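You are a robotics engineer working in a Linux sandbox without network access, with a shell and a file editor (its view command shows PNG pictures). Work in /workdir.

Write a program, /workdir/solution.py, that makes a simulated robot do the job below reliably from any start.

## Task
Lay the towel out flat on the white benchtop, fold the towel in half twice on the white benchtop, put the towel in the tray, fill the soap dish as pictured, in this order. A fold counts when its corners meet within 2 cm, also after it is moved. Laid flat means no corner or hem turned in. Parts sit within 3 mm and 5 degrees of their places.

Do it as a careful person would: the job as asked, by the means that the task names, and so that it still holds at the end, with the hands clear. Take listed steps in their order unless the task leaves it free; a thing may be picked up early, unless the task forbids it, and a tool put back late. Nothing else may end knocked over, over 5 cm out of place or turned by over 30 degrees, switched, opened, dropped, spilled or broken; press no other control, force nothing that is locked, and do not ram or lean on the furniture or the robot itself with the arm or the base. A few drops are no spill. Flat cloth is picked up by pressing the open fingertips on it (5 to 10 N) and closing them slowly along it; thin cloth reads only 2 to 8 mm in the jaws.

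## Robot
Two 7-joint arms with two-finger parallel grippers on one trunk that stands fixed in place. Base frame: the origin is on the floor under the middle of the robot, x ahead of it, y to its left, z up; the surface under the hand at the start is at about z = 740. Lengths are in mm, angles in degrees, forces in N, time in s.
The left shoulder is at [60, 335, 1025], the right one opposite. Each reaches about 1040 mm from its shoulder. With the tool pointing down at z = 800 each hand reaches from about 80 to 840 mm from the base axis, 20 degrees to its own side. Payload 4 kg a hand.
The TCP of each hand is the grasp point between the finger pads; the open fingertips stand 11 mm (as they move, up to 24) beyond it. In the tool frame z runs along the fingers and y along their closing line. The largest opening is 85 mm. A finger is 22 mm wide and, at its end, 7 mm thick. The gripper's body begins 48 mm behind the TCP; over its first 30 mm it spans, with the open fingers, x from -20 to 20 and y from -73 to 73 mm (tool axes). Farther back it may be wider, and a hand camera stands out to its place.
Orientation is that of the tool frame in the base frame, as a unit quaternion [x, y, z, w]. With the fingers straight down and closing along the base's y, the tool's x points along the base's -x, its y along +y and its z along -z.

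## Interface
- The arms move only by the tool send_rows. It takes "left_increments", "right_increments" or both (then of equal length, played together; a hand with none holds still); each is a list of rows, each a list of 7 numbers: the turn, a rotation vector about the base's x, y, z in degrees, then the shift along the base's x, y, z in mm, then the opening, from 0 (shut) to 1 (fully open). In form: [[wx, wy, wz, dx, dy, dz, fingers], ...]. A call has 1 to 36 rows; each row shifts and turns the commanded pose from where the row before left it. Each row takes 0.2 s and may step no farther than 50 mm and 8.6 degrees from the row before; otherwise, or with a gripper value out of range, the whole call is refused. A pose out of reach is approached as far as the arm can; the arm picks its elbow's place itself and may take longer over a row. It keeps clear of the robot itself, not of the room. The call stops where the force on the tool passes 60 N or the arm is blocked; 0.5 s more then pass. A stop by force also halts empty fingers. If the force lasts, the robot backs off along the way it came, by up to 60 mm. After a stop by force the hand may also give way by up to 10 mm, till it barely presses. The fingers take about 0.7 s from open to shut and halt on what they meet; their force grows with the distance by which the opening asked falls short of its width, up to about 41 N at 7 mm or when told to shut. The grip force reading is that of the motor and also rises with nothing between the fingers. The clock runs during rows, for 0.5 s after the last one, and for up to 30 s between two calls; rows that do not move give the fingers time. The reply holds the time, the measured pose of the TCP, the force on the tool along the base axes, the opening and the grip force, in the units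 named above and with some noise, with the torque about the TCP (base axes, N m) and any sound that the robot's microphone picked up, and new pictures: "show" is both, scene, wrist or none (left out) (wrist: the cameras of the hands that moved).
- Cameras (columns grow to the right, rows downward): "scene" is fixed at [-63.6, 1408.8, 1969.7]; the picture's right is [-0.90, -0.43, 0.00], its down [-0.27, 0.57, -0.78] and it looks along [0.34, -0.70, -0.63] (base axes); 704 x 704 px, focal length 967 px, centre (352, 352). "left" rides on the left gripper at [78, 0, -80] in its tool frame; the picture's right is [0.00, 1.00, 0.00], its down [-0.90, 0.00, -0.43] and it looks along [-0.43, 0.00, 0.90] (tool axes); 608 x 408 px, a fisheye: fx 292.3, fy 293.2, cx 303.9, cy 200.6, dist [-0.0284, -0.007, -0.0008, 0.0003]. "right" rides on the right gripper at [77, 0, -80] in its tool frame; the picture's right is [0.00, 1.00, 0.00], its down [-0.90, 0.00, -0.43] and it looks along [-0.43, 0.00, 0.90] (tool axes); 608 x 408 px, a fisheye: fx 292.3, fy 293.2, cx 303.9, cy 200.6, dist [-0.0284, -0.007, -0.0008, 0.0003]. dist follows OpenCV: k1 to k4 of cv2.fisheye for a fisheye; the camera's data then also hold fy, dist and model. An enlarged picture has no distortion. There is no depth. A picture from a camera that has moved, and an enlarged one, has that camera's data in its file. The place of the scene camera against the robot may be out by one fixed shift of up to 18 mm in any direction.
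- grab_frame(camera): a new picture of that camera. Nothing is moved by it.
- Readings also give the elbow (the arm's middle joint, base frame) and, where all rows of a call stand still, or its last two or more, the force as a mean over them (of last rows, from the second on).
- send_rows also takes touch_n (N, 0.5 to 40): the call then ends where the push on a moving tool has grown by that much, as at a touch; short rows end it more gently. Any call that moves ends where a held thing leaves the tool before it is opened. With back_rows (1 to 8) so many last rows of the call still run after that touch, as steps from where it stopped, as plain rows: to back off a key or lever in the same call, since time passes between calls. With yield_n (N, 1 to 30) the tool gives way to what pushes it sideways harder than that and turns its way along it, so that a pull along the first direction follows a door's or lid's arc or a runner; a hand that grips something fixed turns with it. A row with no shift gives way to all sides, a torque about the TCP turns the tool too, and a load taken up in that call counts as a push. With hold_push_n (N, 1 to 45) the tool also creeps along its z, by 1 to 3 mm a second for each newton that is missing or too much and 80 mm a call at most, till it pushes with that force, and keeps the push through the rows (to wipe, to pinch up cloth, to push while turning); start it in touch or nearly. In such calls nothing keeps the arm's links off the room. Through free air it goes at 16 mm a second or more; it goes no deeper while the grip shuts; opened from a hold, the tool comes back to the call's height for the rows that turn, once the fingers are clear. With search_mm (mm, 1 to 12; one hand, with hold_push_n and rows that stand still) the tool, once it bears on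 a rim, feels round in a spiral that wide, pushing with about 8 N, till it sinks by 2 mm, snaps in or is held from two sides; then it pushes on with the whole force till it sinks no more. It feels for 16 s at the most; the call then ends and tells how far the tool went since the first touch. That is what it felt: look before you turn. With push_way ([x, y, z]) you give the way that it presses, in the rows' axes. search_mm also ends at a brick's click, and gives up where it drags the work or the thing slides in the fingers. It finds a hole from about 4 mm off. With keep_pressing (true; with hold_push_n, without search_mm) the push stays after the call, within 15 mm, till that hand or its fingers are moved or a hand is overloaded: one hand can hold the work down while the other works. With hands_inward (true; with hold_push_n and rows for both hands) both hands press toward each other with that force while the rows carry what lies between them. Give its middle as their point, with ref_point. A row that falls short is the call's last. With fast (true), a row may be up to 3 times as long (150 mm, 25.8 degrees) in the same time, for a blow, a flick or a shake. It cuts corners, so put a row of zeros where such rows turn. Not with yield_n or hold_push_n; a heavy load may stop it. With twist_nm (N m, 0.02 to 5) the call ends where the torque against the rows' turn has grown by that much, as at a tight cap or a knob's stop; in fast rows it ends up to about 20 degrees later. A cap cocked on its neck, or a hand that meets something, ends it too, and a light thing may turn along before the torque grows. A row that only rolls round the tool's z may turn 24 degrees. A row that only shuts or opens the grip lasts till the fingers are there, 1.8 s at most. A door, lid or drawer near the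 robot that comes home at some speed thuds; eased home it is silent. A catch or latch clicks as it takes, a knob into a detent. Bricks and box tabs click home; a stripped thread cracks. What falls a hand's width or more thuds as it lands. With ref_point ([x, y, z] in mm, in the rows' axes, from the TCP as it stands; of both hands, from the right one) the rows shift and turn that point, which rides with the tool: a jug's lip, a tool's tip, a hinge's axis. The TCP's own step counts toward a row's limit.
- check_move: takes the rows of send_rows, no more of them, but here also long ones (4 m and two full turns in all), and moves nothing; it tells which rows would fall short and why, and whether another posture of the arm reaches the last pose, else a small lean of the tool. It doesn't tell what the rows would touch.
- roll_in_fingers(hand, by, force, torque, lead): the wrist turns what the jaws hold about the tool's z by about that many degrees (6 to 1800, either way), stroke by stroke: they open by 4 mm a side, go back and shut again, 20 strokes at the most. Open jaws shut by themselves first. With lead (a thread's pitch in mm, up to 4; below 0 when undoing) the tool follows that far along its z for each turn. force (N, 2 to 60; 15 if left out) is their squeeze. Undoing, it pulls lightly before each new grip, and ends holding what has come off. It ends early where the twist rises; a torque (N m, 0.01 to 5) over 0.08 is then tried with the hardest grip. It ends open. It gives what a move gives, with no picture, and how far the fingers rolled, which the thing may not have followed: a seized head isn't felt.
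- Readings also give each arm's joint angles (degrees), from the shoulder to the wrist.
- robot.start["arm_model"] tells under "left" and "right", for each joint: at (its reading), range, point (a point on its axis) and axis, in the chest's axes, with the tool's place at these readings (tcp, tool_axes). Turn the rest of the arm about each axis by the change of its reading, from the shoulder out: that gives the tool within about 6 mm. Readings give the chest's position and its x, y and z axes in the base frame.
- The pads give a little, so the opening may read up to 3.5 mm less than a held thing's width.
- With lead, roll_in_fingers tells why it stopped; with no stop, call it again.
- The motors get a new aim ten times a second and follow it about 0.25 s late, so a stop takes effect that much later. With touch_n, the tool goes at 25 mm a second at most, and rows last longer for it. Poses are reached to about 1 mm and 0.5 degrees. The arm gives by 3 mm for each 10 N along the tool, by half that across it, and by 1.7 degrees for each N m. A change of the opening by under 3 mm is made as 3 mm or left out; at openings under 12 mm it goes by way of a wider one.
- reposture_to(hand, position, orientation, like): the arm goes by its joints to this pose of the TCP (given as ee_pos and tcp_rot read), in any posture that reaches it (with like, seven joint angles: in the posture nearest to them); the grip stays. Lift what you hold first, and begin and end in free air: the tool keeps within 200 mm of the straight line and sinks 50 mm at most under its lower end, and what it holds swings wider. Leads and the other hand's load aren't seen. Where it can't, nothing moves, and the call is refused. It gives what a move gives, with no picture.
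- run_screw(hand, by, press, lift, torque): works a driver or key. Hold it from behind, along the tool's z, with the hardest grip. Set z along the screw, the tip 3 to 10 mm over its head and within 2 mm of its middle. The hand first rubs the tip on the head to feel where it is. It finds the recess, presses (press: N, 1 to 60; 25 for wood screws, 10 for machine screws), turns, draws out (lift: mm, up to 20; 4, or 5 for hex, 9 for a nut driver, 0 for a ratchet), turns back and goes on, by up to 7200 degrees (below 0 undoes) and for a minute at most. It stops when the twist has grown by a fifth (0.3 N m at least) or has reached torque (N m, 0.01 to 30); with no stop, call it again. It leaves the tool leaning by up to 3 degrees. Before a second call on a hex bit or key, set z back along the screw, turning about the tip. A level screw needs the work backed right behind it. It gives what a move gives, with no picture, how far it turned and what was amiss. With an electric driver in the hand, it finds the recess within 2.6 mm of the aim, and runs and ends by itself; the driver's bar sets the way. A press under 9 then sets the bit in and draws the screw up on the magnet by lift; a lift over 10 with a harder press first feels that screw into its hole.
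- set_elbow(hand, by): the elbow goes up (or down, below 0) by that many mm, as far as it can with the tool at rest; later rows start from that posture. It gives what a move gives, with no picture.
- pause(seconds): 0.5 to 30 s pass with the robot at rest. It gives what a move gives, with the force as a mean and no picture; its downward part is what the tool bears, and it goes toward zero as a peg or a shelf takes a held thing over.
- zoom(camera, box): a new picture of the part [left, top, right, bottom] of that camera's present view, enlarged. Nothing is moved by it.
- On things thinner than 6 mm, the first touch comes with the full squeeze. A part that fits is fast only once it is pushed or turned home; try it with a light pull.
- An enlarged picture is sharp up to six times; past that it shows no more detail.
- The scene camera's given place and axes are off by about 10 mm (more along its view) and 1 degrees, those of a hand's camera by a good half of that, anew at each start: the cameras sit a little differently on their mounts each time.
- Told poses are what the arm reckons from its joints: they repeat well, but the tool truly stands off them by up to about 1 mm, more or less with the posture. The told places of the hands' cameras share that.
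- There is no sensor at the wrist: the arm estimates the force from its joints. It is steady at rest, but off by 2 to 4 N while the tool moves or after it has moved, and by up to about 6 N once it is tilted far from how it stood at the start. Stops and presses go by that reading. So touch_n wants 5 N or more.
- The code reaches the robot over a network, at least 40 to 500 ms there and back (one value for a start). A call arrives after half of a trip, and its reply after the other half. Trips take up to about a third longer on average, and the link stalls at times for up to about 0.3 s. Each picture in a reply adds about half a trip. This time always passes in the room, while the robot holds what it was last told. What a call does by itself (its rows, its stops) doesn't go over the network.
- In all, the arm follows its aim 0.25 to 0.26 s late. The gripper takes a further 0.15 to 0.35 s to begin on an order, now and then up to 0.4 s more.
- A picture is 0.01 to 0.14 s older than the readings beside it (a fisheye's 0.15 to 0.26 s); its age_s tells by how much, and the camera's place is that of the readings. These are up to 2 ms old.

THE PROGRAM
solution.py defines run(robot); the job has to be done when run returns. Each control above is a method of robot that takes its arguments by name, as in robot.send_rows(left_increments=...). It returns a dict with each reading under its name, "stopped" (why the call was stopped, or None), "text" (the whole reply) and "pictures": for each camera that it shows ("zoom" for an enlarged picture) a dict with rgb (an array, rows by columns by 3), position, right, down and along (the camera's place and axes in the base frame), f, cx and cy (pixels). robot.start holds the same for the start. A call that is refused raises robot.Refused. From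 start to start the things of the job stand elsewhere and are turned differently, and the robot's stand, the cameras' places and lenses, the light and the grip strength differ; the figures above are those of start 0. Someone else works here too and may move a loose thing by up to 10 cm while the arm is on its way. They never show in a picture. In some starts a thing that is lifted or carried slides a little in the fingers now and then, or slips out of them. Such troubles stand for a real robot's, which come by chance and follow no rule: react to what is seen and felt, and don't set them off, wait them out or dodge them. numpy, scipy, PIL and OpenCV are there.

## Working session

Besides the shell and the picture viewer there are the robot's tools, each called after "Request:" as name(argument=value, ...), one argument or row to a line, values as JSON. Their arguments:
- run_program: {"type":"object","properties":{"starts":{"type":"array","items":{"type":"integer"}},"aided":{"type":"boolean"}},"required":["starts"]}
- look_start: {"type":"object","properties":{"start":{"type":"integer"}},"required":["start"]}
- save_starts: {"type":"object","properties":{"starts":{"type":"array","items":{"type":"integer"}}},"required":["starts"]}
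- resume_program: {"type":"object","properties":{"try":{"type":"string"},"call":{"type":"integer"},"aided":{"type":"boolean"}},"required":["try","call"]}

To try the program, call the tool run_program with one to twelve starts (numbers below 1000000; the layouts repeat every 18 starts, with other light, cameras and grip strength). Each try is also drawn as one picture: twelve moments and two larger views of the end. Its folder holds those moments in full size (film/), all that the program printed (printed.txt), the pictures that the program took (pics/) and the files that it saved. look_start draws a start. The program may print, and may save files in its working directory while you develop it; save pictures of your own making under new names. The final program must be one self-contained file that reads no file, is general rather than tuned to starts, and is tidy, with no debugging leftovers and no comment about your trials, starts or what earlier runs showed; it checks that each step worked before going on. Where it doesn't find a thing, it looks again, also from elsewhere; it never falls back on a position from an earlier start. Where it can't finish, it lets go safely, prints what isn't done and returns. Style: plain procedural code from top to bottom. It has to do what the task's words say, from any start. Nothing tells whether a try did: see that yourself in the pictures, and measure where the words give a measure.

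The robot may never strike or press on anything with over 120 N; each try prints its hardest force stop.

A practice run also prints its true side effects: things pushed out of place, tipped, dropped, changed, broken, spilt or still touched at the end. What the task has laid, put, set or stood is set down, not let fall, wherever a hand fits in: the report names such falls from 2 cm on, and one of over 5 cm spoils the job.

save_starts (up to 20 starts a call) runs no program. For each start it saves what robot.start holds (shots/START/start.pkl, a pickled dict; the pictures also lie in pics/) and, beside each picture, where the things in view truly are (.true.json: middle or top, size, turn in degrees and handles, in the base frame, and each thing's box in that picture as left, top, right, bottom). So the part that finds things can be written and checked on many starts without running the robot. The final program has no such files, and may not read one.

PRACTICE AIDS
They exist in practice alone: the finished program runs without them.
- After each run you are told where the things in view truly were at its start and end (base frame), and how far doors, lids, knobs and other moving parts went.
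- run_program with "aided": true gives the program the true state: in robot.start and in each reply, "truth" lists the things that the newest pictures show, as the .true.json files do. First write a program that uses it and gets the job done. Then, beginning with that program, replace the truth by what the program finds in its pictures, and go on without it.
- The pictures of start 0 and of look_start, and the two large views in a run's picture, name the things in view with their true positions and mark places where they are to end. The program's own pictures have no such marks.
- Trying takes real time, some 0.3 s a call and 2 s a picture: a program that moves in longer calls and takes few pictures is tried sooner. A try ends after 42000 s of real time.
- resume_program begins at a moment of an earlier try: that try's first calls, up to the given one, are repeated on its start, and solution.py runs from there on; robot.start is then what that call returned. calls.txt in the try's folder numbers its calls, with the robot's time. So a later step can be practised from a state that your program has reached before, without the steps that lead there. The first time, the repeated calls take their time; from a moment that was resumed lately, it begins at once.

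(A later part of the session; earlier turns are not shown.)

Request:
run_program(
  starts=[2,4,5,12,10,11,13,14,15,17,7,16],
  aided=true,
)

```text
start 2: the program ran to its end; ended at 878 s after 410 calls; force stops 0; side effects: none; picture: runs/043_start2/film.png
truly, at the start (base frame, mm): towel middle [572.0, -6.0, 761.0], its own corners [[667.0, 21.0, 743.0], [579.0, -104.0, 743.0], [599.0, -100.0, 763.0], [563.0, 114.0, 743.0]], 28% lying open; white benchtop top [700.0, -40.0, 740.0], turned -90.0 degrees; wash tray top [537.0, 276.0, 746.0], turned -67.0 degrees; soap dish middle [557.0, -476.0, 765.0], turned -8.0 degrees; drain grid middle [571.0, -345.0, 746.0], turned -15.0 degrees; loofah pad middle [706.0, -421.0, 745.0], turned 107.0 degrees; round soap middle [469.0, -370.0, 748.0], turned -76.0 degrees; dish lid middle [672.0, -212.0, 754.0], turned -82.0 degrees; tray middle [537.0, 276.0, 754.0], turned -67.0 degrees; peel carton middle [550.0, -710.0, 749.0], turned -100.0 degrees; turmeric carton middle [450.0, -715.0, 749.0], turned -82.0 degrees; rosewater carton middle [640.0, -715.0, 749.0], turned -86.0 degrees; soap leaflet middle [928.0, -286.0, 873.0], turned -92.0 degrees
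truly, at the end (base frame, mm): towel middle [395.0, -109.0, 748.0], its own corners [[347.0, -224.0, 749.0], [411.0, 142.0, 750.0], [402.0, -95.0, 748.0], [394.0, -351.0, 746.0]], 53% lying open; white benchtop top [700.0, -40.0, 740.0], turned -90.0 degrees; wash tray top [537.0, 276.0, 746.0], turned -67.0 degrees; soap dish middle [557.0, -476.0, 765.0], turned -8.0 degrees; drain grid middle [557.0, -476.0, 751.0], turned -17.0 degrees; loofah pad middle [557.0, -476.0, 762.0], turned 106.0 degrees; round soap middle [557.0, -476.0, 775.0], turned -77.0 degrees; dish lid middle [557.0, -477.0, 799.0], turned -81.0 degrees; turmeric carton middle [450.0, -715.0, 749.0], turned -82.0 degrees; peel carton middle [550.0, -710.0, 749.0], turned -100.0 degrees
truly, parts that move: gift box left front ear turns from 90 (shut) to 0 (open) degrees: -0 at the start, -0 to -0 on the way, -0 at the end; gift box left back ear turns from 90 (shut) to 0 (open) degrees: 0 at the start, 0 to 0 on the way, 0 at the end; gift box left lid wing turns from 90 (shut) to 0 (open) degrees: 0 at the start, 0 to 0 on the way, 0 at the end; gift box left side turns from 90 (shut) to 0 (open) degrees: -0 at the start, -0 to -0 on the way, -0 at the end; gift box inner wall turns from 90 (shut) to 0 (open) degrees: 0 at the start, 0 to 0 on the way, 0 at the end; gift box wall top turns from 90 (shut) to 0 (open) degrees: -0 at the start, -0 to -0 on the way, -0 at the end; gift box front wall turns from 90 (shut) to 0 (open) degrees: -0 at the start, -0 to -0 on the way, -0 at the end
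towel: time

start 4: the program ran to its end; ended at 1254 s after 517 calls; force stops 0; side effects: none; picture: runs/043_start4/film.png
truly, at the start (base frame, mm): towel middle [469.0, 37.0, 762.0], its own corners [[564.0, 60.0, 743.0], [471.0, -60.0, 743.0], [497.0, -56.0, 761.0], [462.0, 155.0, 743.0]], 27% lying open; white benchtop top [650.0, 10.0, 740.0], turned -90.0 degrees; wash tray top [570.0, 315.0, 746.0], turned -97.0 degrees; soap dish middle [462.0, -431.0, 765.0], turned -179.0 degrees; drain grid middle [423.0, -299.0, 746.0], turned -110.0 degrees; loofah pad middle [412.0, -194.0, 745.0], turned -118.0 degrees; round soap middle [337.0, -400.0, 748.0], turned -180.0 degrees; dish lid middle [516.0, -206.0, 754.0], turned -80.0 degrees; peel carton middle [500.0, -660.0, 749.0], turned -100.0 degrees; rosewater carton middle [590.0, -665.0, 749.0], turned -86.0 degrees; turmeric carton middle [400.0, -665.0, 749.0], turned -82.0 degrees; soap leaflet middle [764.0, -229.0, 873.0], turned -107.0 degrees; tray middle [570.0, 315.0, 754.0], turned -97.0 degrees
truly, at the end (base frame, mm): towel middle [563.0, 322.0, 758.0], its own corners [[671.0, 368.0, 752.0], [675.0, 374.0, 759.0], [668.0, 375.0, 766.0], [653.0, 380.0, 751.0]], 26% lying open; white benchtop top [650.0, 10.0, 740.0], turned -90.0 degrees; wash tray top [570.0, 315.0, 746.0], turned -97.0 degrees; soap dish middle [463.0, -431.0, 765.0], turned -178.0 degrees; drain grid middle [463.0, -430.0, 751.0], turned -108.0 degrees; loofah pad middle [461.0, -432.0, 762.0], turned -120.0 degrees; round soap middle [461.0, -432.0, 775.0], turned 179.0 degrees; dish lid middle [463.0, -431.0, 799.0], turned -79.0 degrees; turmeric carton middle [400.0, -665.0, 749.0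], turned -82.0 degrees; peel carton middle [500.0, -660.0, 749.0], turned -100.0 degrees; gift box left front ear middle [390.0, -795.0, 741.0], turned to -0.0 degrees (shut 90.0, open 0.0); rosewater carton middle [590.0, -665.0, 749.0], turned -86.0 degrees; gift box left side middle [490.0, -794.0, 741.0], turned to -0.0 degrees (shut 90.0, open 0.0)
truly, parts that move: gift box left front ear turns from 90 (shut) to 0 (open) degrees: -0 at the start, -0 to -0 on the way, -0 at the end; gift box left side turns from 90 (shut) to 0 (open) degrees: -0 at the start, -0 to -0 on the way, -0 at the end; gift box left back ear turns from 90 (shut) to 0 (open) degrees: 0 at the start, 0 to 0 on the way, 0 at the end; gift box left lid wing turns from 90 (shut) to 0 (open) degrees: 0 at the start, 0 to 0 on the way, 0 at the end; gift box front wall turns from 90 (shut) to 0 (open) degrees: -0 at the start, -0 to -0 on the way, -0 at the end; gift box inner wall turns from 90 (shut) to 0 (open) degrees: 0 at the start, 0 to 0 on the way, 0 at the end; gift box wall top turns from 90 (shut) to 0 (open) degrees: -0 at the start, -0 to -0 on the way, -0 at the end

start 5: the program ran to its end; ended at 535 s after 304 calls; force stops 0; side effects: none; picture: runs/043_start5/film.png
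truly, at the start (base frame, mm): towel middle [444.0, 3.0, 761.0], its own corners [[529.0, 51.0, 743.0], [480.0, -93.0, 743.0], [486.0, -85.0, 765.0], [405.0, 118.0, 743.0]], 28% lying open; white benchtop top [600.0, -40.0, 740.0], turned -90.0 degrees; wash tray top [413.0, 274.0, 746.0], turned -105.0 degrees; soap dish middle [549.0, -282.0, 765.0], turned 89.0 degrees; drain grid middle [359.0, -417.0, 746.0], turned 43.0 degrees; loofah pad middle [379.0, -518.0, 745.0], turned 179.0 degrees; round soap middle [430.0, -201.0, 748.0], turned -87.0 degrees; dish lid middle [588.0, -427.0, 754.0], turned 133.0 degrees; tray middle [413.0, 274.0, 754.0], turned -105.0 degrees; soap leaflet middle [785.0, -239.0, 873.0], turned -83.0 degrees; rosewater carton middle [540.0, -715.0, 749.0], turned -86.0 degrees; peel carton middle [450.0, -710.0, 749.0], turned -100.0 degrees
truly, at the end (base frame, mm): towel middle [414.0, 276.0, 758.0], its own corners [[515.0, 305.0, 775.0], [514.0, 327.0, 749.0], [530.0, 322.0, 750.0], [524.0, 327.0, 761.0]], 26% lying open; white benchtop top [600.0, -40.0, 740.0], turned -90.0 degrees; wash tray top [413.0, 274.0, 746.0], turned -105.0 degrees; soap dish middle [548.0, -284.0, 765.0], turned 89.0 degrees; drain grid middle [547.0, -284.0, 751.0], turned 36.0 degrees; loofah pad middle [548.0, -284.0, 762.0], turned 175.0 degrees; round soap middle [548.0, -282.0, 775.0], turned -88.0 degrees; dish lid middle [547.0, -285.0, 799.0], turned 133.0 degrees; turmeric carton middle [350.0, -715.0, 749.0], turned -82.0 degrees; peel carton middle [450.0, -710.0, 749.0], turned -100.0 degrees; cooler shelf middle [495.0, 755.0, 756.0], turned -90.0 degrees; shelf rest middle [495.0, 755.0, 746.0], turned -90.0 degrees; rosewater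 carton middle [540.0, -715.0, 749.0], turned -86.0 degrees; funnel middle [450.0, 835.0, 755.0], turned -90.0 degrees; gift box left front ear middle [340.0, -845.0, 741.0], turned to -0.0 degrees (shut 90.0, open 0.0)
truly, parts that move: gift box left side turns from 90 (shut) to 0 (open) degrees: -0 at the start, -0 to -0 on the way, -0 at the end; gift box left back ear turns from 90 (shut) to 0 (open) degrees: 0 at the start, 0 to 0 on the way, 0 at the end; gift box left lid wing turns from 90 (shut) to 0 (open) degrees: 0 at the start, 0 to 0 on the way, 0 at the end; gift box left front ear turns from 90 (shut) to 0 (open) degrees: -0 at the start, -0 to -0 on the way, -0 at the end

start 12: the program ran to its end; ended at 655 s after 344 calls; force stops 0; side effects: none; picture: runs/043_start12/film.png
truly, at the start (base frame, mm): towel middle [452.0, -37.0, 761.0], its own corners [[543.0, 3.0, 743.0], [472.0, -133.0, 743.0], [492.0, -115.0, 763.0], [430.0, 74.0, 743.0]], 27% lying open; white benchtop top [700.0, -40.0, 740.0], turned -90.0 degrees; wash tray top [616.0, 239.0, 746.0], turned -107.0 degrees; soap dish middle [565.0, -353.0, 765.0], turned -92.0 degrees; drain grid middle [417.0, -298.0, 746.0], turned 141.0 degrees; loofah pad middle [659.0, -331.0, 745.0], turned 152.0 degrees; round soap middle [528.0, -477.0, 748.0], turned -158.0 degrees; dish lid middle [723.0, -461.0, 754.0], turned 82.0 degrees; turmeric carton middle [450.0, -715.0, 749.0], turned -82.0 degrees; tray middle [616.0, 239.0, 754.0], turned -107.0 degrees; peel carton middle [550.0, -710.0, 749.0], turned -100.0 degrees
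truly, at the end (base frame, mm): towel middle [623.0, 241.0, 758.0], its own corners [[733.0, 278.0, 760.0], [742.0, 275.0, 752.0], [729.0, 280.0, 749.0], [732.0, 269.0, 767.0]], 26% lying open; white benchtop top [700.0, -40.0, 740.0], turned -90.0 degrees; wash tray top [616.0, 239.0, 746.0], turned -107.0 degrees; soap dish middle [565.0, -352.0, 765.0], turned -92.0 degrees; drain grid middle [565.0, -352.0, 751.0], turned 140.0 degrees; loofah pad middle [566.0, -351.0, 762.0], turned 154.0 degrees; round soap middle [566.0, -352.0, 775.0], turned -158.0 degrees; dish lid middle [565.0, -351.0, 799.0], turned 82.0 degrees; turmeric carton middle [450.0, -715.0, 749.0], turned -82.0 degrees; peel carton middle [550.0, -710.0, 749.0], turned -100.0 degrees
truly, parts that move: gift box left front ear turns from 90 (shut) to 0 (open) degrees: -0 at the start, -0 to -0 on the way, -0 at the end; gift box left side turns from 90 (shut) to 0 (open) degrees: -0 at the start, -0 to -0 on the way, -0 at the end; gift box left back ear turns from 90 (shut) to 0 (open) degrees: 0 at the start, 0 to 0 on the way, 0 at the end; gift box front wall turns from 90 (shut) to 0 (open) degrees: -0 at the start, -0 to -0 on the way, -0 at the end; gift box wall top turns from 90 (shut) to 0 (open) degrees: -0 at the start, -0 to -0 on the way, -0 at the end; gift box left lid wing turns from 90 (shut) to 0 (open) degrees: 0 at the start, 0 to 0 on the way, 0 at the end; gift box back wall turns from 90 (shut) to 0 (open) degrees: -0 at the start, -0 to -0 on the way, -0 at the end; gift box inner wall turns from 90 (shut) to 0 (open) degrees: 0 at the start, 0 to 0 on the way, 0 at the end

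start 10: the program ran to its end; ended at 913 s after 456 calls; force stops 0; side effects: none; picture: runs/043_start10/film.png
truly, at the start (base frame, mm): towel middle [585.0, 63.0, 761.0], its own corners [[670.0, 107.0, 743.0], [614.0, -34.0, 743.0], [626.0, -21.0, 761.0], [547.0, 180.0, 743.0]], 28% lying open; white benchtop top [700.0, 60.0, 740.0], turned -90.0 degrees; wash tray top [538.0, 322.0, 746.0], turned -91.0 degrees; soap dish middle [629.0, -161.0, 765.0], turned -116.0 degrees; drain grid middle [469.0, -232.0, 746.0], turned 113.0 degrees; loofah pad middle [572.0, -299.0, 745.0], turned 134.0 degrees; round soap middle [486.0, -338.0, 748.0], turned -64.0 degrees; dish lid middle [412.0, -87.0, 754.0], turned -180.0 degrees; tray middle [538.0, 322.0, 754.0], turned -91.0 degrees
truly, at the end (base frame, mm): towel middle [542.0, 333.0, 758.0], its own corners [[646.0, 391.0, 760.0], [653.0, 386.0, 753.0], [637.0, 390.0, 749.0], [639.0, 380.0, 777.0]], 26% lying open; white benchtop top [700.0, 60.0, 740.0], turned -90.0 degrees; wash tray top [538.0, 322.0, 746.0], turned -91.0 degrees; soap dish middle [630.0, -161.0, 765.0], turned -115.0 degrees; drain grid middle [629.0, -162.0, 751.0], turned 112.0 degrees; loofah pad middle [631.0, -161.0, 762.0], turned 134.0 degrees; round soap middle [631.0, -160.0, 775.0], turned -63.0 degrees; dish lid middle [631.0, -162.0, 799.0], turned -180.0 degrees; turmeric carton middle [450.0, -615.0, 749.0], turned -82.0 degrees; gift box left front ear middle [440.0, -744.0, 741.0], turned to -0.0 degrees (shut 90.0, open 0.0); peel carton middle [550.0, -610.0, 749.0], turned -100.0 degrees; gift box left side middle [540.0, -744.0, 741.0], turned to -0.0 degrees (shut 90.0, open 0.0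); gift box inner wall middle [388.0, -850.0, 741.0], turned to 0.0 degrees (shut 90.0, open 0.0); gift box wall top middle [415.0, -850.0, 741.0], turned to -0.0 degrees (shut 90.0, open 0.0)
truly, parts that move: gift box left front ear turns from 90 (shut) to 0 (open) degrees: -0 at the start, -0 to -0 on the way, -0 at the end; gift box left side turns from 90 (shut) to 0 (open) degrees: -0 at the start, -0 to -0 on the way, -0 at the end; gift box left back ear turns from 90 (shut) to 0 (open) degrees: 0 at the start, 0 to 0 on the way, 0 at the end; gift box left lid wing turns from 90 (shut) to 0 (open) degrees: 0 at the start, 0 to 0 on the way, 0 at the end; gift box front wall turns from 90 (shut) to 0 (open) degrees: -0 at the start, -0 to -0 on the way, -0 at the end; gift box inner wall turns from 90 (shut) to 0 (open) degrees: 0 at the start, 0 to 0 on the way, 0 at the end; gift box wall top turns from 90 (shut) to 0 (open) degrees: -0 at the start, -0 to -0 on the way, -0 at the end

start 11: the program ran to its end; ended at 788 s after 315 calls; force stops 0; side effects: none; picture: runs/043_start11/film.png
truly, at the start (base frame, mm): towel middle [555.0, 72.0, 761.0], its own corners [[643.0, 117.0, 743.0], [581.0, -25.0, 743.0], [592.0, -16.0, 764.0], [519.0, 190.0, 743.0]], 28% lying open; white benchtop top [700.0, 60.0, 740.0], turned -90.0 degrees; wash tray top [580.0, 362.0, 746.0], turned -74.0 degrees; soap dish middle [647.0, -149.0, 765.0], turned -49.0 degrees; drain grid middle [446.0, -382.0, 746.0], turned 83.0 degrees; loofah pad middle [646.0, -265.0, 745.0], turned -111.0 degrees; round soap middle [506.0, -307.0, 748.0], turned 96.0 degrees; dish lid middle [531.0, -204.0, 754.0], turned -37.0 degrees; tray middle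 [580.0, 362.0, 754.0], turned -74.0 degrees
truly, at the end (base frame, mm): towel middle [583.0, 367.0, 758.0], its own corners [[657.0, 454.0, 749.0], [661.0, 434.0, 772.0], [670.0, 455.0, 759.0], [669.0, 454.0, 752.0]], 26% lying open; white benchtop top [700.0, 60.0, 740.0], turned -90.0 degrees; wash tray top [580.0, 362.0, 746.0], turned -74.0 degrees; soap dish middle [649.0, -158.0, 765.0], turned -83.0 degrees; drain grid middle [446.0, -382.0, 746.0], turned 83.0 degrees; loofah pad middle [368.0, -422.0, 745.0], turned -111.0 degrees; round soap middle [546.0, -374.0, 748.0], turned 97.0 degrees; dish lid middle [377.0, -352.0, 754.0], turned -37.0 degrees; turmeric carton middle [450.0, -615.0, 749.0], turned -82.0 degrees; gift box left front ear middle [440.0, -745.0, 741.0], turned to -0.0 degrees (shut 90.0, open 0.0); peel carton middle [550.0, -610.0, 749.0], turned -100.0 degrees; gift box left side middle [540.0, -744.0, 741.0], turned to -0.0 degrees (shut 90.0, open 0.0); gift box inner wall middle [387.0, -850.0, 741.0], turned to 0.0 degrees (shut 90.0, open 0.0); gift box wall top middle [414.0, -850.0, 741.0], turned to -0.0 degrees (shut 90.0, open 0.0)
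truly, parts that move: gift box left front ear turns from 90 (shut) to 0 (open) degrees: -0 at the start, -0 to -0 on the way, -0 at the end; gift box left side turns from 90 (shut) to 0 (open) degrees: -0 at the start, -0 to -0 on the way, -0 at the end; gift box left back ear turns from 90 (shut) to 0 (open) degrees: 0 at the start, 0 to 0 on the way, 0 at the end; gift box left lid wing turns from 90 (shut) to 0 (open) degrees: 0 at the start, 0 to 0 on the way, 0 at the end; gift box front wall turns from 90 (shut) to 0 (open) degrees: -0 at the start, -0 to -0 on the way, -0 at the end; gift box inner wall turns from 90 (shut) to 0 (open) degrees: 0 at the start, 0 to 0 on the way, 0 at the end; gift box wall top turns from 90 (shut) to 0 (open) degrees: -0 at the start, -0 to -0 on the way, -0 at the end
Stopped: the right hand did not get there: stopped in row 4 (right hand): the held thing left the tool; the commanded pose is now the measured one. Not in place: grid, loofah, soap, lid.

start 13: the program ran to its end; ended at 665 s after 405 calls; force stops 0; side effects: none; picture: runs/043_start13/film.png
truly, at the start (base frame, mm): towel middle [513.0, -47.0, 761.0], its own corners [[615.0, -44.0, 743.0], [506.0, -147.0, 743.0], [466.0, -180.0, 783.0], [536.0, 63.0, 744.0]], 30% lying open; white benchtop top [700.0, -40.0, 740.0], turned -90.0 degrees; wash tray top [541.0, 256.0, 746.0], turned -120.0 degrees; soap dish middle [438.0, -444.0, 765.0], turned -171.0 degrees; drain grid middle [431.0, -280.0, 746.0], turned 147.0 degrees; loofah pad middle [658.0, -409.0, 745.0], turned -170.0 degrees; round soap middle [576.0, -505.0, 748.0], turned -55.0 degrees; dish lid middle [569.0, -374.0, 754.0], turned -171.0 degrees; tray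 middle [541.0, 256.0, 754.0], turned -120.0 degrees; turmeric carton middle [450.0, -715.0, 749.0], turned -82.0 degrees; peel carton middle [550.0, -710.0, 749.0], turned -100.0 degrees; rosewater carton middle [640.0, -715.0, 749.0], turned -86.0 degrees
truly, at the end (base frame, mm): towel middle [540.0, 266.0, 758.0], its own corners [[652.0, 272.0, 774.0], [652.0, 284.0, 749.0], [661.0, 266.0, 755.0], [660.0, 278.0, 760.0]], 26% lying open; white benchtop top [700.0, -40.0, 740.0], turned -90.0 degrees; wash tray top [541.0, 256.0, 746.0], turned -120.0 degrees; soap dish middle [438.0, -413.0, 765.0], turned -171.0 degrees; drain grid middle [439.0, -414.0, 751.0], turned 151.0 degrees; loofah pad middle [372.0, -464.0, 745.0], turned -171.0 degrees; round soap middle [576.0, -505.0, 748.0], turned -55.0 degrees; dish lid middle [513.0, -464.0, 754.0], turned -171.0 degrees; turmeric carton middle [450.0, -715.0, 749.0], turned -82.0 degrees; peel carton middle [550.0, -710.0, 749.0], turned -100.0 degrees
truly, parts that move: gift box left front ear turns from 90 (shut) to 0 (open) degrees: -0 at the start, -0 to -0 on the way, -0 at the end; gift box left side turns from 90 (shut) to 0 (open) degrees: -0 at the start, -0 to -0 on the way, -0 at the end; gift box left back ear turns from 90 (shut) to 0 (open) degrees: 0 at the start, 0 to 0 on the way, 0 at the end; gift box front wall turns from 90 (shut) to 0 (open) degrees: -0 at the start, -0 to -0 on the way, -0 at the end; gift box wall top turns from 90 (shut) to 0 (open) degrees: -0 at the start, -0 to -0 on the way, -0 at the end; gift box left lid wing turns from 90 (shut) to 0 (open) degrees: 0 at the start, 0 to 0 on the way, 0 at the end; gift box inner wall turns from 90 (shut) to 0 (open) degrees: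 0 at the start, 0 to 0 on the way, 0 at the end
Stopped: the loofah could not be put in. Not in place: loofah, soap, lid.

start 14: the program ran to its end; ended at 1140 s after 526 calls; force stops 0; side effects: none; picture: runs/043_start14/film.png
truly, at the start (base frame, mm): towel middle [500.0, -15.0, 762.0], its own corners [[598.0, 1.0, 743.0], [500.0, -114.0, 743.0], [484.0, -141.0, 785.0], [499.0, 111.0, 743.0]], 30% lying open; white benchtop top [650.0, -90.0, 740.0], turned -90.0 degrees; wash tray top [566.0, 275.0, 746.0], turned -86.0 degrees; soap dish middle [521.0, -298.0, 765.0], turned 177.0 degrees; drain grid middle [405.0, -337.0, 746.0], turned -99.0 degrees; loofah pad middle [637.0, -530.0, 745.0], turned 81.0 degrees; round soap middle [374.0, -544.0, 748.0], turned 109.0 degrees; dish lid middle [542.0, -459.0, 754.0], turned 166.0 degrees; soap leaflet middle [776.0, -176.0, 873.0], turned -104.0 degrees; tray middle [566.0, 275.0, 754.0], turned -86.0 degrees
truly, at the end (base frame, mm): towel middle [560.0, 280.0, 758.0], its own corners [[653.0, 349.0, 769.0], [649.0, 351.0, 749.0], [659.0, 348.0, 755.0], [652.0, 351.0, 760.0]], 26% lying open; white benchtop top [650.0, -90.0, 740.0], turned -90.0 degrees; wash tray top [566.0, 275.0, 746.0], turned -86.0 degrees; soap dish middle [523.0, -298.0, 765.0], turned 176.0 degrees; drain grid middle [524.0, -298.0, 751.0], turned -96.0 degrees; loofah pad middle [523.0, -299.0, 762.0], turned 79.0 degrees; round soap middle [525.0, -298.0, 775.0], turned 109.0 degrees; dish lid middle [523.0, -297.0, 799.0], turned 166.0 degrees; turmeric carton middle [400.0, -765.0, 749.0], turned -82.0 degrees; cooler shelf middle [545.0, 705.0, 756.0], turned -90.0 degrees; peel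 carton middle [500.0, -760.0, 749.0], turned -100.0 degrees; shelf rest middle [545.0, 705.0, 746.0], turned -90.0 degrees; funnel middle [500.0, 785.0, 755.0], turned -90.0 degrees
truly, parts that move: gift box left front ear turns from 90 (shut) to 0 (open) degrees: -0 at the start, -0 to -0 on the way, -0 at the end; gift box left side turns from 90 (shut) to 0 (open) degrees: -0 at the start, -0 to -0 on the way, -0 at the end; gift box inner wall turns from 90 (shut) to 0 (open) degrees: 0 at the start, 0 to 0 on the way, 0 at the end; gift box left back ear turns from 90 (shut) to 0 (open) degrees: 0 at the start, 0 to 0 on the way, 0 at the end; gift box left lid wing turns from 90 (shut) to 0 (open) degrees: 0 at the start, 0 to 0 on the way, 0 at the end

start 15: the program ran to its end; ended at 960 s after 430 calls; force stops 0; side effects: none; picture: runs/043_start15/film.png
truly, at the start (base frame, mm): towel middle [554.0, 134.0, 761.0], its own corners [[653.0, 124.0, 743.0], [526.0, 45.0, 743.0], [516.0, 17.0, 783.0], [592.0, 250.0, 744.0]], 29% lying open; white benchtop top [700.0, 110.0, 740.0], turned -90.0 degrees; wash tray top [516.0, 447.0, 746.0], turned -73.0 degrees; soap dish middle [429.0, -36.0, 765.0], turned -179.0 degrees; drain grid middle [559.0, -90.0, 746.0], turned -152.0 degrees; loofah pad middle [473.0, -346.0, 745.0], turned 175.0 degrees; round soap middle [388.0, -227.0, 748.0], turned 175.0 degrees; dish lid middle [573.0, -288.0, 754.0], turned 75.0 degrees; tray middle [516.0, 447.0, 754.0], turned -73.0 degrees
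truly, at the end (base frame, mm): towel middle [442.0, -104.0, 752.0], its own corners [[521.0, -197.0, 752.0], [519.0, -196.0, 747.0], [517.0, -186.0, 743.0], [505.0, -177.0, 778.0]], 26% lying open; white benchtop top [700.0, 110.0, 740.0], turned -90.0 degrees; wash tray top [516.0, 447.0, 746.0], turned -73.0 degrees; soap dish middle [379.0, -372.0, 765.0], turned -179.0 degrees; drain grid middle [379.0, -371.0, 751.0], turned -152.0 degrees; loofah pad middle [380.0, -372.0, 762.0], turned 174.0 degrees; round soap middle [380.0, -372.0, 775.0], turned 174.0 degrees; dish lid middle [380.0, -372.0, 799.0], turned 75.0 degrees; turmeric carton middle [450.0, -565.0, 749.0], turned -82.0 degrees; gift box left front ear middle [440.0, -695.0, 741.0], turned to -0.0 degrees (shut 90.0, open 0.0); peel carton middle [550.0, -560.0, 749.0], turned -100.0 degrees; tray middle [516.0, 447.0, 754.0], turned -73.0 degrees; gift box inner wall middle [387.0, -800.0, 741.0], turned to 0.0 degrees (shut 90.0, open 0.0); gift box wall top middle [414.0, -800.0, 741.0], turned to -0.0 degrees (shut 90.0, open 0.0); gift box left side middle [540.0, -694.0, 741.0], turned to -0.0 degrees (shut 90.0, open 0.0); gift box front wall middle [442.0, -800.0, 741.0], turned to -0.0 degrees (shut 90.0, open 0.0)
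truly, parts that move: gift box left front ear turns from 90 (shut) to 0 (open) degrees: -0 at the start, -0 to -0 on the way, -0 at the end; gift box left side turns from 90 (shut) to 0 (open) degrees: -0 at the start, -0 to -0 on the way, -0 at the end; gift box left back ear turns from 90 (shut) to 0 (open) degrees: 0 at the start, 0 to 0 on the way, 0 at the end; gift box front wall turns from 90 (shut) to 0 (open) degrees: -0 at the start, -0 to -0 on the way, -0 at the end; gift box left lid wing turns from 90 (shut) to 0 (open) degrees: 0 at the start, 0 to 0 on the way, 0 at the end; gift box inner wall turns from 90 (shut) to 0 (open) degrees: 0 at the start, 0 to 0 on the way, 0 at the end; gift box wall top turns from 90 (shut) to 0 (open) degrees: -0 at the start, -0 to -0 on the way, -0 at the end
towel: time

start 17: the program crashed; ended at 467 s after 183 calls; force stops 0; side effects: none; picture: runs/043_start17/film.png
truly, at the start (base frame, mm): towel middle [511.0, -21.0, 762.0], its own corners [[604.0, -2.0, 743.0], [508.0, -119.0, 743.0], [527.0, -109.0, 768.0], [504.0, 101.0, 743.0]], 27% lying open; white benchtop top [700.0, -40.0, 740.0], turned -90.0 degrees; wash tray top [556.0, 227.0, 746.0], turned -98.0 degrees; soap dish middle [552.0, -419.0, 765.0], turned 120.0 degrees; drain grid middle [394.0, -473.0, 746.0], turned 96.0 degrees; loofah pad middle [511.0, -222.0, 745.0], turned 170.0 degrees; round soap middle [435.0, -361.0, 748.0], turned 43.0 degrees; dish lid middle [703.0, -454.0, 754.0], turned 166.0 degrees; tray middle [556.0, 227.0, 754.0], turned -98.0 degrees
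truly, at the end (base frame, mm): towel middle [478.0, -231.0, 752.0], its own corners [[527.0, -325.0, 770.0], [549.0, -318.0, 743.0], [553.0, -327.0, 748.0], [554.0, -327.0, 759.0]], 26% lying open; white benchtop top [700.0, -40.0, 740.0], turned -90.0 degrees; wash tray top [556.0, 227.0, 746.0], turned -98.0 degrees; soap dish middle [551.0, -522.0, 765.0], turned 120.0 degrees; drain grid middle [394.0, -473.0, 746.0], turned 96.0 degrees; loofah pad middle [616.0, -459.0, 745.0], turned 170.0 degrees; round soap middle [479.0, -458.0, 748.0], turned 43.0 degrees; dish lid middle [703.0, -454.0, 754.0], turned 166.0 degrees
truly, parts that move: gift box left front ear turns from 90 (shut) to 0 (open) degrees: -0 at the start, -0 to -0 on the way, -0 at the end; gift box left side turns from 90 (shut) to 0 (open) degrees: -0 at the start, -0 to -0 on the way, -0 at the end; gift box left back ear turns from 90 (shut) to 0 (open) degrees: 0 at the start, 0 to 0 on the way, 0 at the end; gift box left lid wing turns from 90 (shut) to 0 (open) degrees: 0 at the start, 0 to 0 on the way, 0 at the end
Traceback (most recent call last):
  File "solution.py", line 1511, in run
    try: real_run(Spy(robot))
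         ~~~~~~~~^^^^^^^^^^^^
  File "solution.py", line 1397, in run
    put_towel_away()
    ~~~~~~~~~~~~~~^^
  File "solution.py", line 1503, in put_towel_away
    try: _away()
         ~~~~~^^
  File "solution.py", line 1328, in put_towel_away
    towel = see_towel(loose_corner(towel)[0])
                      ~~~~~~~~~~~~^^^^^^^
  File "solution.py", line 1224, in loose_corner
    ways = [way * np.sign(way @ S['loose']) for way in (towel['way'], across(towel['way']))]
                                ~^^^^^^^^^
KeyError: 'loose'

start 7: the program ran to its end; ended at 516 s after 291 calls; force stops 0; side effects: none; picture: runs/043_start7/film.png
truly, at the start (base frame, mm): towel middle [538.0, 117.0, 762.0], its own corners [[626.0, 158.0, 743.0], [564.0, 17.0, 743.0], [577.0, 29.0, 763.0], [507.0, 236.0, 743.0]], 28% lying open; white benchtop top [750.0, 60.0, 740.0], turned -90.0 degrees; wash tray top [700.0, 394.0, 746.0], turned -80.0 degrees; soap dish middle [433.0, -331.0, 765.0], turned -60.0 degrees; drain grid middle [525.0, -172.0, 746.0], turned 33.0 degrees; loofah pad middle [432.0, -90.0, 745.0], turned -179.0 degrees; round soap middle [586.0, -292.0, 748.0], turned -96.0 degrees; dish lid middle [808.0, -345.0, 754.0], turned 30.0 degrees; turmeric carton middle [500.0, -615.0, 749.0], turned -82.0 degrees; peel carton middle [600.0, -610.0, 749.0], turned -100.0 degrees; rosewater carton middle [690.0, -615.0, 749.0], turned -86.0 degrees
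truly, at the end (base frame, mm): towel middle [711.0, 402.0, 758.0], its own corners [[786.0, 487.0, 768.0], [780.0, 490.0, 749.0], [798.0, 486.0, 754.0], [787.0, 491.0, 761.0]], 26% lying open; white benchtop top [750.0, 60.0, 740.0], turned -90.0 degrees; wash tray top [700.0, 394.0, 746.0], turned -80.0 degrees; soap dish middle [435.0, -329.0, 765.0], turned -60.0 degrees; drain grid middle [436.0, -329.0, 751.0], turned 33.0 degrees; loofah pad middle [435.0, -329.0, 762.0], turned -178.0 degrees; round soap middle [434.0, -328.0, 775.0], turned -94.0 degrees; dish lid middle [436.0, -329.0, 799.0], turned 30.0 degrees; turmeric carton middle [500.0, -615.0, 749.0], turned -82.0 degrees; gift box left front ear middle [490.0, -745.0, 741.0], turned to -0.0 degrees (shut 90.0, open 0.0); peel carton middle [600.0, -610.0, 749.0], turned -100.0 degrees
truly, parts that move: gift box left front ear turns from 90 (shut) to 0 (open) degrees: -0 at the start, -0 to -0 on the way, -0 at the end; gift box left side turns from 90 (shut) to 0 (open) degrees: -0 at the start, -0 to -0 on the way, -0 at the end; gift box left back ear turns from 90 (shut) to 0 (open) degrees: 0 at the start, 0 to 0 on the way, 0 at the end; gift box front wall turns from 90 (shut) to 0 (open) degrees: -0 at the start, -0 to -0 on the way, -0 at the end; gift box left lid wing turns from 90 (shut) to 0 (open) degrees: 0 at the start, 0 to 0 on the way, 0 at the end; gift box inner wall turns from 90 (shut) to 0 (open) degrees: 0 at the start, 0 to 0 on the way, 0 at the end

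start 16: the program ran to its end; ended at 534 s after 293 calls; force stops 0; side effects: none; picture: runs/043_start16/film.png
truly, at the start (base frame, mm): towel middle [355.0, 68.0, 762.0], its own corners [[437.0, 123.0, 743.0], [402.0, -24.0, 743.0], [411.0, -4.0, 760.0], [305.0, 181.0, 743.0]], 28% lying open; white benchtop top [600.0, 60.0, 740.0], turned -90.0 degrees; wash tray top [441.0, 365.0, 746.0], turned -66.0 degrees; soap dish middle [412.0, -161.0, 765.0], turned 91.0 degrees; drain grid middle [294.0, -119.0, 746.0], turned -5.0 degrees; loofah pad middle [546.0, -254.0, 745.0], turned -119.0 degrees; round soap middle [285.0, -390.0, 748.0], turned 116.0 degrees; dish lid middle [418.0, -336.0, 754.0], turned 129.0 degrees; peel carton middle [450.0, -610.0, 749.0], turned -100.0 degrees; rosewater carton middle [540.0, -615.0, 749.0], turned -86.0 degrees; soap leaflet middle [762.0, -140.0, 873.0], turned -75.0 degrees; turmeric carton middle [350.0, -615.0, 749.0], turned -82.0 degrees; tray middle [441.0, 365.0, 754.0], turned -66.0 degrees
truly, at the end (base frame, mm): towel middle [444.0, 372.0, 758.0], its own corners [[510.0, 461.0, 766.0], [495.0, 472.0, 749.0], [511.0, 475.0, 753.0], [501.0, 477.0, 764.0]], 26% lying open; white benchtop top [600.0, 60.0, 740.0], turned -90.0 degrees; wash tray top [441.0, 365.0, 746.0], turned -66.0 degrees; soap dish middle [414.0, -158.0, 765.0], turned 90.0 degrees; drain grid middle [414.0, -159.0, 751.0], turned -7.0 degrees; loofah pad middle [415.0, -159.0, 762.0], turned -123.0 degrees; round soap middle [414.0, -159.0, 775.0], turned 117.0 degrees; dish lid middle [415.0, -158.0, 799.0], turned 129.0 degrees; turmeric carton middle [350.0, -615.0, 749.0], turned -82.0 degrees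; peel carton middle [450.0, -610.0, 749.0], turned -100.0 degrees; gift box left front ear middle [340.0, -744.0, 741.0], turned to -0.0 degrees (shut 90.0, open 0.0); gift box left side middle [440.0, -744.0, 741.0], turned to -0.0 degrees (shut 90.0, open 0.0); rosewater carton middle [540.0, -615.0, 749.0], turned -86.0 degrees; tray middle [441.0, 365.0, 754.0], turned -66.0 degrees; gift box left back ear middle [538.0, -745.0, 741.0], turned to 0.0 degrees (shut 90.0, open 0.0); gift box front wall middle [342.0, -850.0, 741.0], turned to -0.0 degrees (shut 90.0, open 0.0)
truly, parts that move: gift box left front ear turns from 90 (shut) to 0 (open) degrees: -0 at the start, -0 to -0 on the way, -0 at the end; gift box left side turns from 90 (shut) to 0 (open) degrees: -0 at the start, -0 to -0 on the way, -0 at the end; gift box inner wall turns from 90 (shut) to 0 (open) degrees: 0 at the start, 0 to 0 on the way, 0 at the end; gift box wall top turns from 90 (shut) to 0 (open) degrees: -0 at the start, -0 to -0 on the way, -0 at the end; gift box left back ear turns from 90 (shut) to 0 (open) degrees: 0 at the start, 0 to 0 on the way, 0 at the end; gift box front wall turns from 90 (shut) to 0 (open) degrees: -0 at the start, -0 to -0 on the way, -0 at the end; gift box left lid wing turns from 90 (shut) to 0 (open) degrees: 0 at the start, 0 to 0 on the way, 0 at the end
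```

```bash
cd /workdir; python dev/story.py 043 | cut -c1-1500
```

```text
043_start10 m m m !!loofah is not in fingers; m m v0(0.28) U v1(0.42) v2(0.50) S v3(0.48) S v4(0.48) S v5(0.48) S v6(0.47) S v7(0.47) U v8(0.34) v9(0.31) v10(0.39) v11(0.50) S v12(0.49) U v13(0.36) v14(0.54) S v15(0.98) S v16(1.00) 
   F1 v17[156x413 f0.94 11,-19,z16 0,-8,z10] slide v18[154x412 f0.95 12,-18,z17 -1,-8,z10] F2 v19[155x205 f0.95 MAX22 -19,0,z35 3,-6,z16 0,-8,z9] v20(0.26) slide v21[155x205 f0.96 MAX21 -18,0,z35 3,-6,z16 0,-8,z9] v22(0.26) TRAY v23[155x205 f0.96 MAX21 -18,0,z35 3,-6,z16 0,-8,z9] v24(0.26) m i i i i
043_start11 m m m m v0(0.28) U v1(0.45) v2(0.49) S v3(0.93) S v4(0.96) S v5(1.00) 
   F1 v6[151x413 f0.93 -45,-17,z34 4,-13,z10] U v7(0.36) v8(0.35) v9(0.38) v10(0.54) S v11(0.98) 
   F1 v12[160x411 f0.91 -19,15,z3 -7,-14,z11] slide v13[159x410 f0.92 -19,14,z3 -6,-13,z11] F2 v14[157x211 f0.93 MAX28 -27,-10,z30 -5,-20,z18 -5,-13,z7] v15(0.26) slide v16[161x213 f0.91 MAX26 -25,-9,z30 -4,-19,z18 -5,-13,z7] v17(0.26) TRAY v18[162x212 f0.91 MAX26 -25,-9,z30 -4,-19,z18 -5,-13,z7] v19(0.26) m !!something lies where dish was to go; m !!something lies where dish was to go;
043_start12 m m !!loofah is not in fingers; m !!loofah is not in fingers; m m v0(0.27) U v1(0.39) v2(0.46) v3(0.54) S v4(0.98) S v5(0.94) S v6(0.92) S v7(0.98) 
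   F1 v8[156x409 f0.93 17,-21,z4 3,1,z9] slide v9[156x408 f0.93 16,-22,z4 3,1,z9] F2 v10[157x204 f0.94 MAX19 -16,-4,z33 -2,0,z17 3,0,z8] v11(0.25) slide v12[160x197 f0.95 MAX18 -14,-3,z33 -1,1,z17 4,1,z8] v13(0.25) TRAY v14[163x204 f0.92 MAX18 -14,-3,z33 -1,1,z17 4,1,z8] v15(0.26) m i i i i
043_start13 m m !!loofah is not in fingers; m !!loofah is not in fingers; m !!loofah is not in fingers; m !!loofah is not in fingers; m !!loofah is not in fingers; m !!loofah is not in fingers; m !!loofah is not in fingers; m m m v0(0.30) U v1(0.39) v2(0.48) S v3(0.97) 
   F1 v4[156x413 f0.92 13,-9,z5 -3,-15,z9] slide v5[154x413 f0.94 13,-9,z5 -6,-15,z10] F2 v6[154x209 f0.96 MAX15 -11,-5,z32 -1,-14,z17 -5,-15,z10] v7(0.27) slide v8[157x206 f0.94 MAX15 -12,-4,z31 -2,-13,z18 -6,-14,z10] v9(0.26) TRAY v10[155x208 f0.94 MAX15 -12,-4,z31 -2,-13,z18 -6,-14,z10] v11(0.26) m i !!grid did not go into dish; NOTSEEN i i !!loofah is not in fingers; NOTSEEN i !!loofah is not in fingers; NOTSEEN i !!loofah is not in fingers; NOTSEEN i !!loofah is not in fingers; NOTSEEN i !!loofah is not in fingers; NOTSEEN i !!loofah is not in fingers; NOTSEEN
043_start14 m !!dish is not in fingers; m m v0(0.30) U v1(0.32) v2(0.50) S v3(0.97) 
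   F1 v4[157x413 f0.92 -24,16,z3 0,-20,z5] slide v5[157x412 f0.93 -24,16,z3 -1,-19,z6] F2 v6[163x210 f0.92 MAX32 -28,-17,z27 1,-14,z25 -2,-19,z5] v7(0.27) U v8(0.32) v9(0.35) v10(0.39) !!right hand does not hold towel; v11(0.27) U v12(0.27) v13(0.34) v14(0.55) S v15(0.85) U v16(0.45) v17(0.35) S v18(0.82) U v19(0.44) v20(0.36) S v21(0.93) S v22(0.98) 
   F1 v23[156x406 f0.95 5,-19,z13 1,-2,z13] slide v24[156x405 f0.95 4,-19,z13 0,-1,z13] F2 v25[166x204 f0.92 MAX2 -1,-1,z30 0,-1,z15 1,0,z9] v26(0.26) slide v27[165x201 f0.93 MAX2 0,-1,z30 1,-1,z15 2,-1,z9] v28(0.25) TRAY v29[166x205 f0.92 MAX2 0,-1,z30 1,-1,z15 2,-1,z9] v30(0.26) v31(0.26) TRAY v32[164x204 f0.93 MAX6 0,-4,z23 -1,-3,z14 -1,-6,z8] v33(0.26) m i i i i
043_start15 m m m m v0(0.29) U v1(0.40) v2(0.52) S v3(0.91) S v4(0.98) 
   F1 v5[153x412 f0.95 -49,-21,z27 -6,-3,z21] U v6(0.37) v7(0.55) S v8(0.85) U v9(0.51) v10(0.58) S v11(0.93) S v12(0.94) S v13(0.99) 
   F1 v14[151x422 f0.92 -47,-9,z16 -63,-10,z17] U v15(0.43) v16(0.48) v17(0.61) S v18(0.98) 
   F1 v19[159x412 f0.92 11,-13,z12 3,-10,z6] slide v20[158x408 f0.94 12,-12,z12 3,-9,z6] F2 v21[156x213 f0.94 MAX25 -12,9,z38 4,-11,z12 2,-10,z7] v22(0.26) i i i i
043_start16 m m m m v0(0.28) U v1(0.42) v2(0.52) S v3(0.76) S v4(0.97) 
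   F1 v5[155x412 f0.93 20,-21,z6 0,-11,z7] slide v6[154x411 f0.94 20,-21,z6 0,-11,z7] F2 v7[156x209 f0.93 MAX22 -18,-14,z30 1,-13,z18 0,-11,z8] v8(0.26) slide v9[158x203 f0.94 MAX22 -17,-14,z30 1,-13,z18 0,-11,z8] v10(0.26) TRAY v11[158x209 f0.93 MAX22 -17,-14,z30 1,-13,z18 0,-11,z8] v12(0.26) m i i i i
043_start17 m m m v0(0.27) U v1(0.38) v2(0.41) v3(0.45) v4(0.56) S v5(0.98) S v6(0.98) 
   F1 v7[157x414 f0.93 22,-19,z6 4,-8,z9] slide v8[156x414 f0.94 22,-20,z7 4,-8,z9] F2 !!left out of reach; v9[163x206 f0.92 MAX27 -22,-7,z30 5,-9,z19 4,-9,z8]
043_start2 m m m m !!lid is not in fingers; v0(0.28) U v1(0.33) !!right hand does not hold towel; v2(0.24) U v3(0.19) v4(0.42) v5(0.48) v6(0.57) S v7(0.99) 
   F1 v8[145x421 f0.92 -38,-16,z29 -62,-15,z24] U v9(0.40) v10(0.44) v11(0.41) S v12(0.71) U v13(0.35) v14(0.46) S v15(0.91) S v16(0.97) 
   F1 v17[152x416 f0.92 -52,-9,z21 -62,1,z18] U v18(0.37) v19(0.44) v20(0.49) v21(0.53) i i i i
043_start4 m m m v0(0.27) U v1(0.44) v2(0.38) v3(0.47) S v4(0.99) 
   F1 v5[152x413 f0.93 4,-14,z18 -69,-7,z32] S v6(0.51) U !!left stopped in row 3 (left han; v7(0.50) U v8(0.42) v9(0.34) v10(0.38) !!right hand does not hold towel; v11(0.23) U v12(0.25) v13(0.36) v14(0.34) v15(0.38) S v16(0.64) U v17(0.39) v18(0.36) S v19(0.93) S v20(0.96) S v21(0.98) 
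   F1 v22[154x408 f0.94 5,-14,z14 -3,-10,z13] slide v23[151x409 f0.94 5,-14,z14 -4,-10,z13] F2 v24[157x210 f0.91 MAX20 -2,-6,z25 -7,-19,z16 -3,-10,z10] v25(0.26) slide v26[157x210 f0.91 MAX20 -1,-5,z25 -7,-19,z16 -3,-10,z10] v27(0.26) TRAY v28[160x209 f0.89 MAX20 -1,-5,z25 -7,-19,z16 -3,-10,z10] v29(0.26) i i !!loofah is not in fingers; NOTSEEN i !!loofah is not in fingers; NOTSEEN i i i
043_start5 m m m v0(0.28) U v1(0.52) v2(0.49) S v3(1.00) 
   F1 v4[157x409 f0.92 17,-17,z13 4,-11,z8] slide v5[154x409 f0.94 18,-17,z12 4,-11,z9] F2 v6[159x204 f0.94 MAX25 -21,-5,z31 4,-8,z16 4,-11,z9] v7(0.26) slide v8[161x203 f0.94 MAX24 -20,-4,z31 4,-7,z16 4,-10,z9] v9(0.26) TRAY v10[160x202 f0.94 MAX24 -20,-4,z31 4,-7,z16 4,-10,z9] v11(0.26) m i !!grid is not in fingers; NOTSEEN i i !!loofah is not in fingers; NOTSEEN i i i
043_start7 m m !!soap is not in fingers; m m m v0(0.28) U v1(0.37) v2(0.54) S v3(0.97) 
   F1 v4[154x408 f0.94 5,-16,z10 -2,-11,z7] slide v5[150x407 f0.96 4,-16,z10 -4,-12,z7] F2 v6[158x211 f0.93 MAX14 -4,-12,z28 -3,-14,z17 -4,-12,z8] v7(0.26) slide v8[157x205 f0.94 MAX14 -3,-12,z28 -3,-14,z17 -3,-12,z8] v9(0.26) TRAY v10[154x211 f0.66 MAX14 -3,-12,z28 -3,-14,z17 -3,-12,z8] v11(0.26) m i i i i
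```

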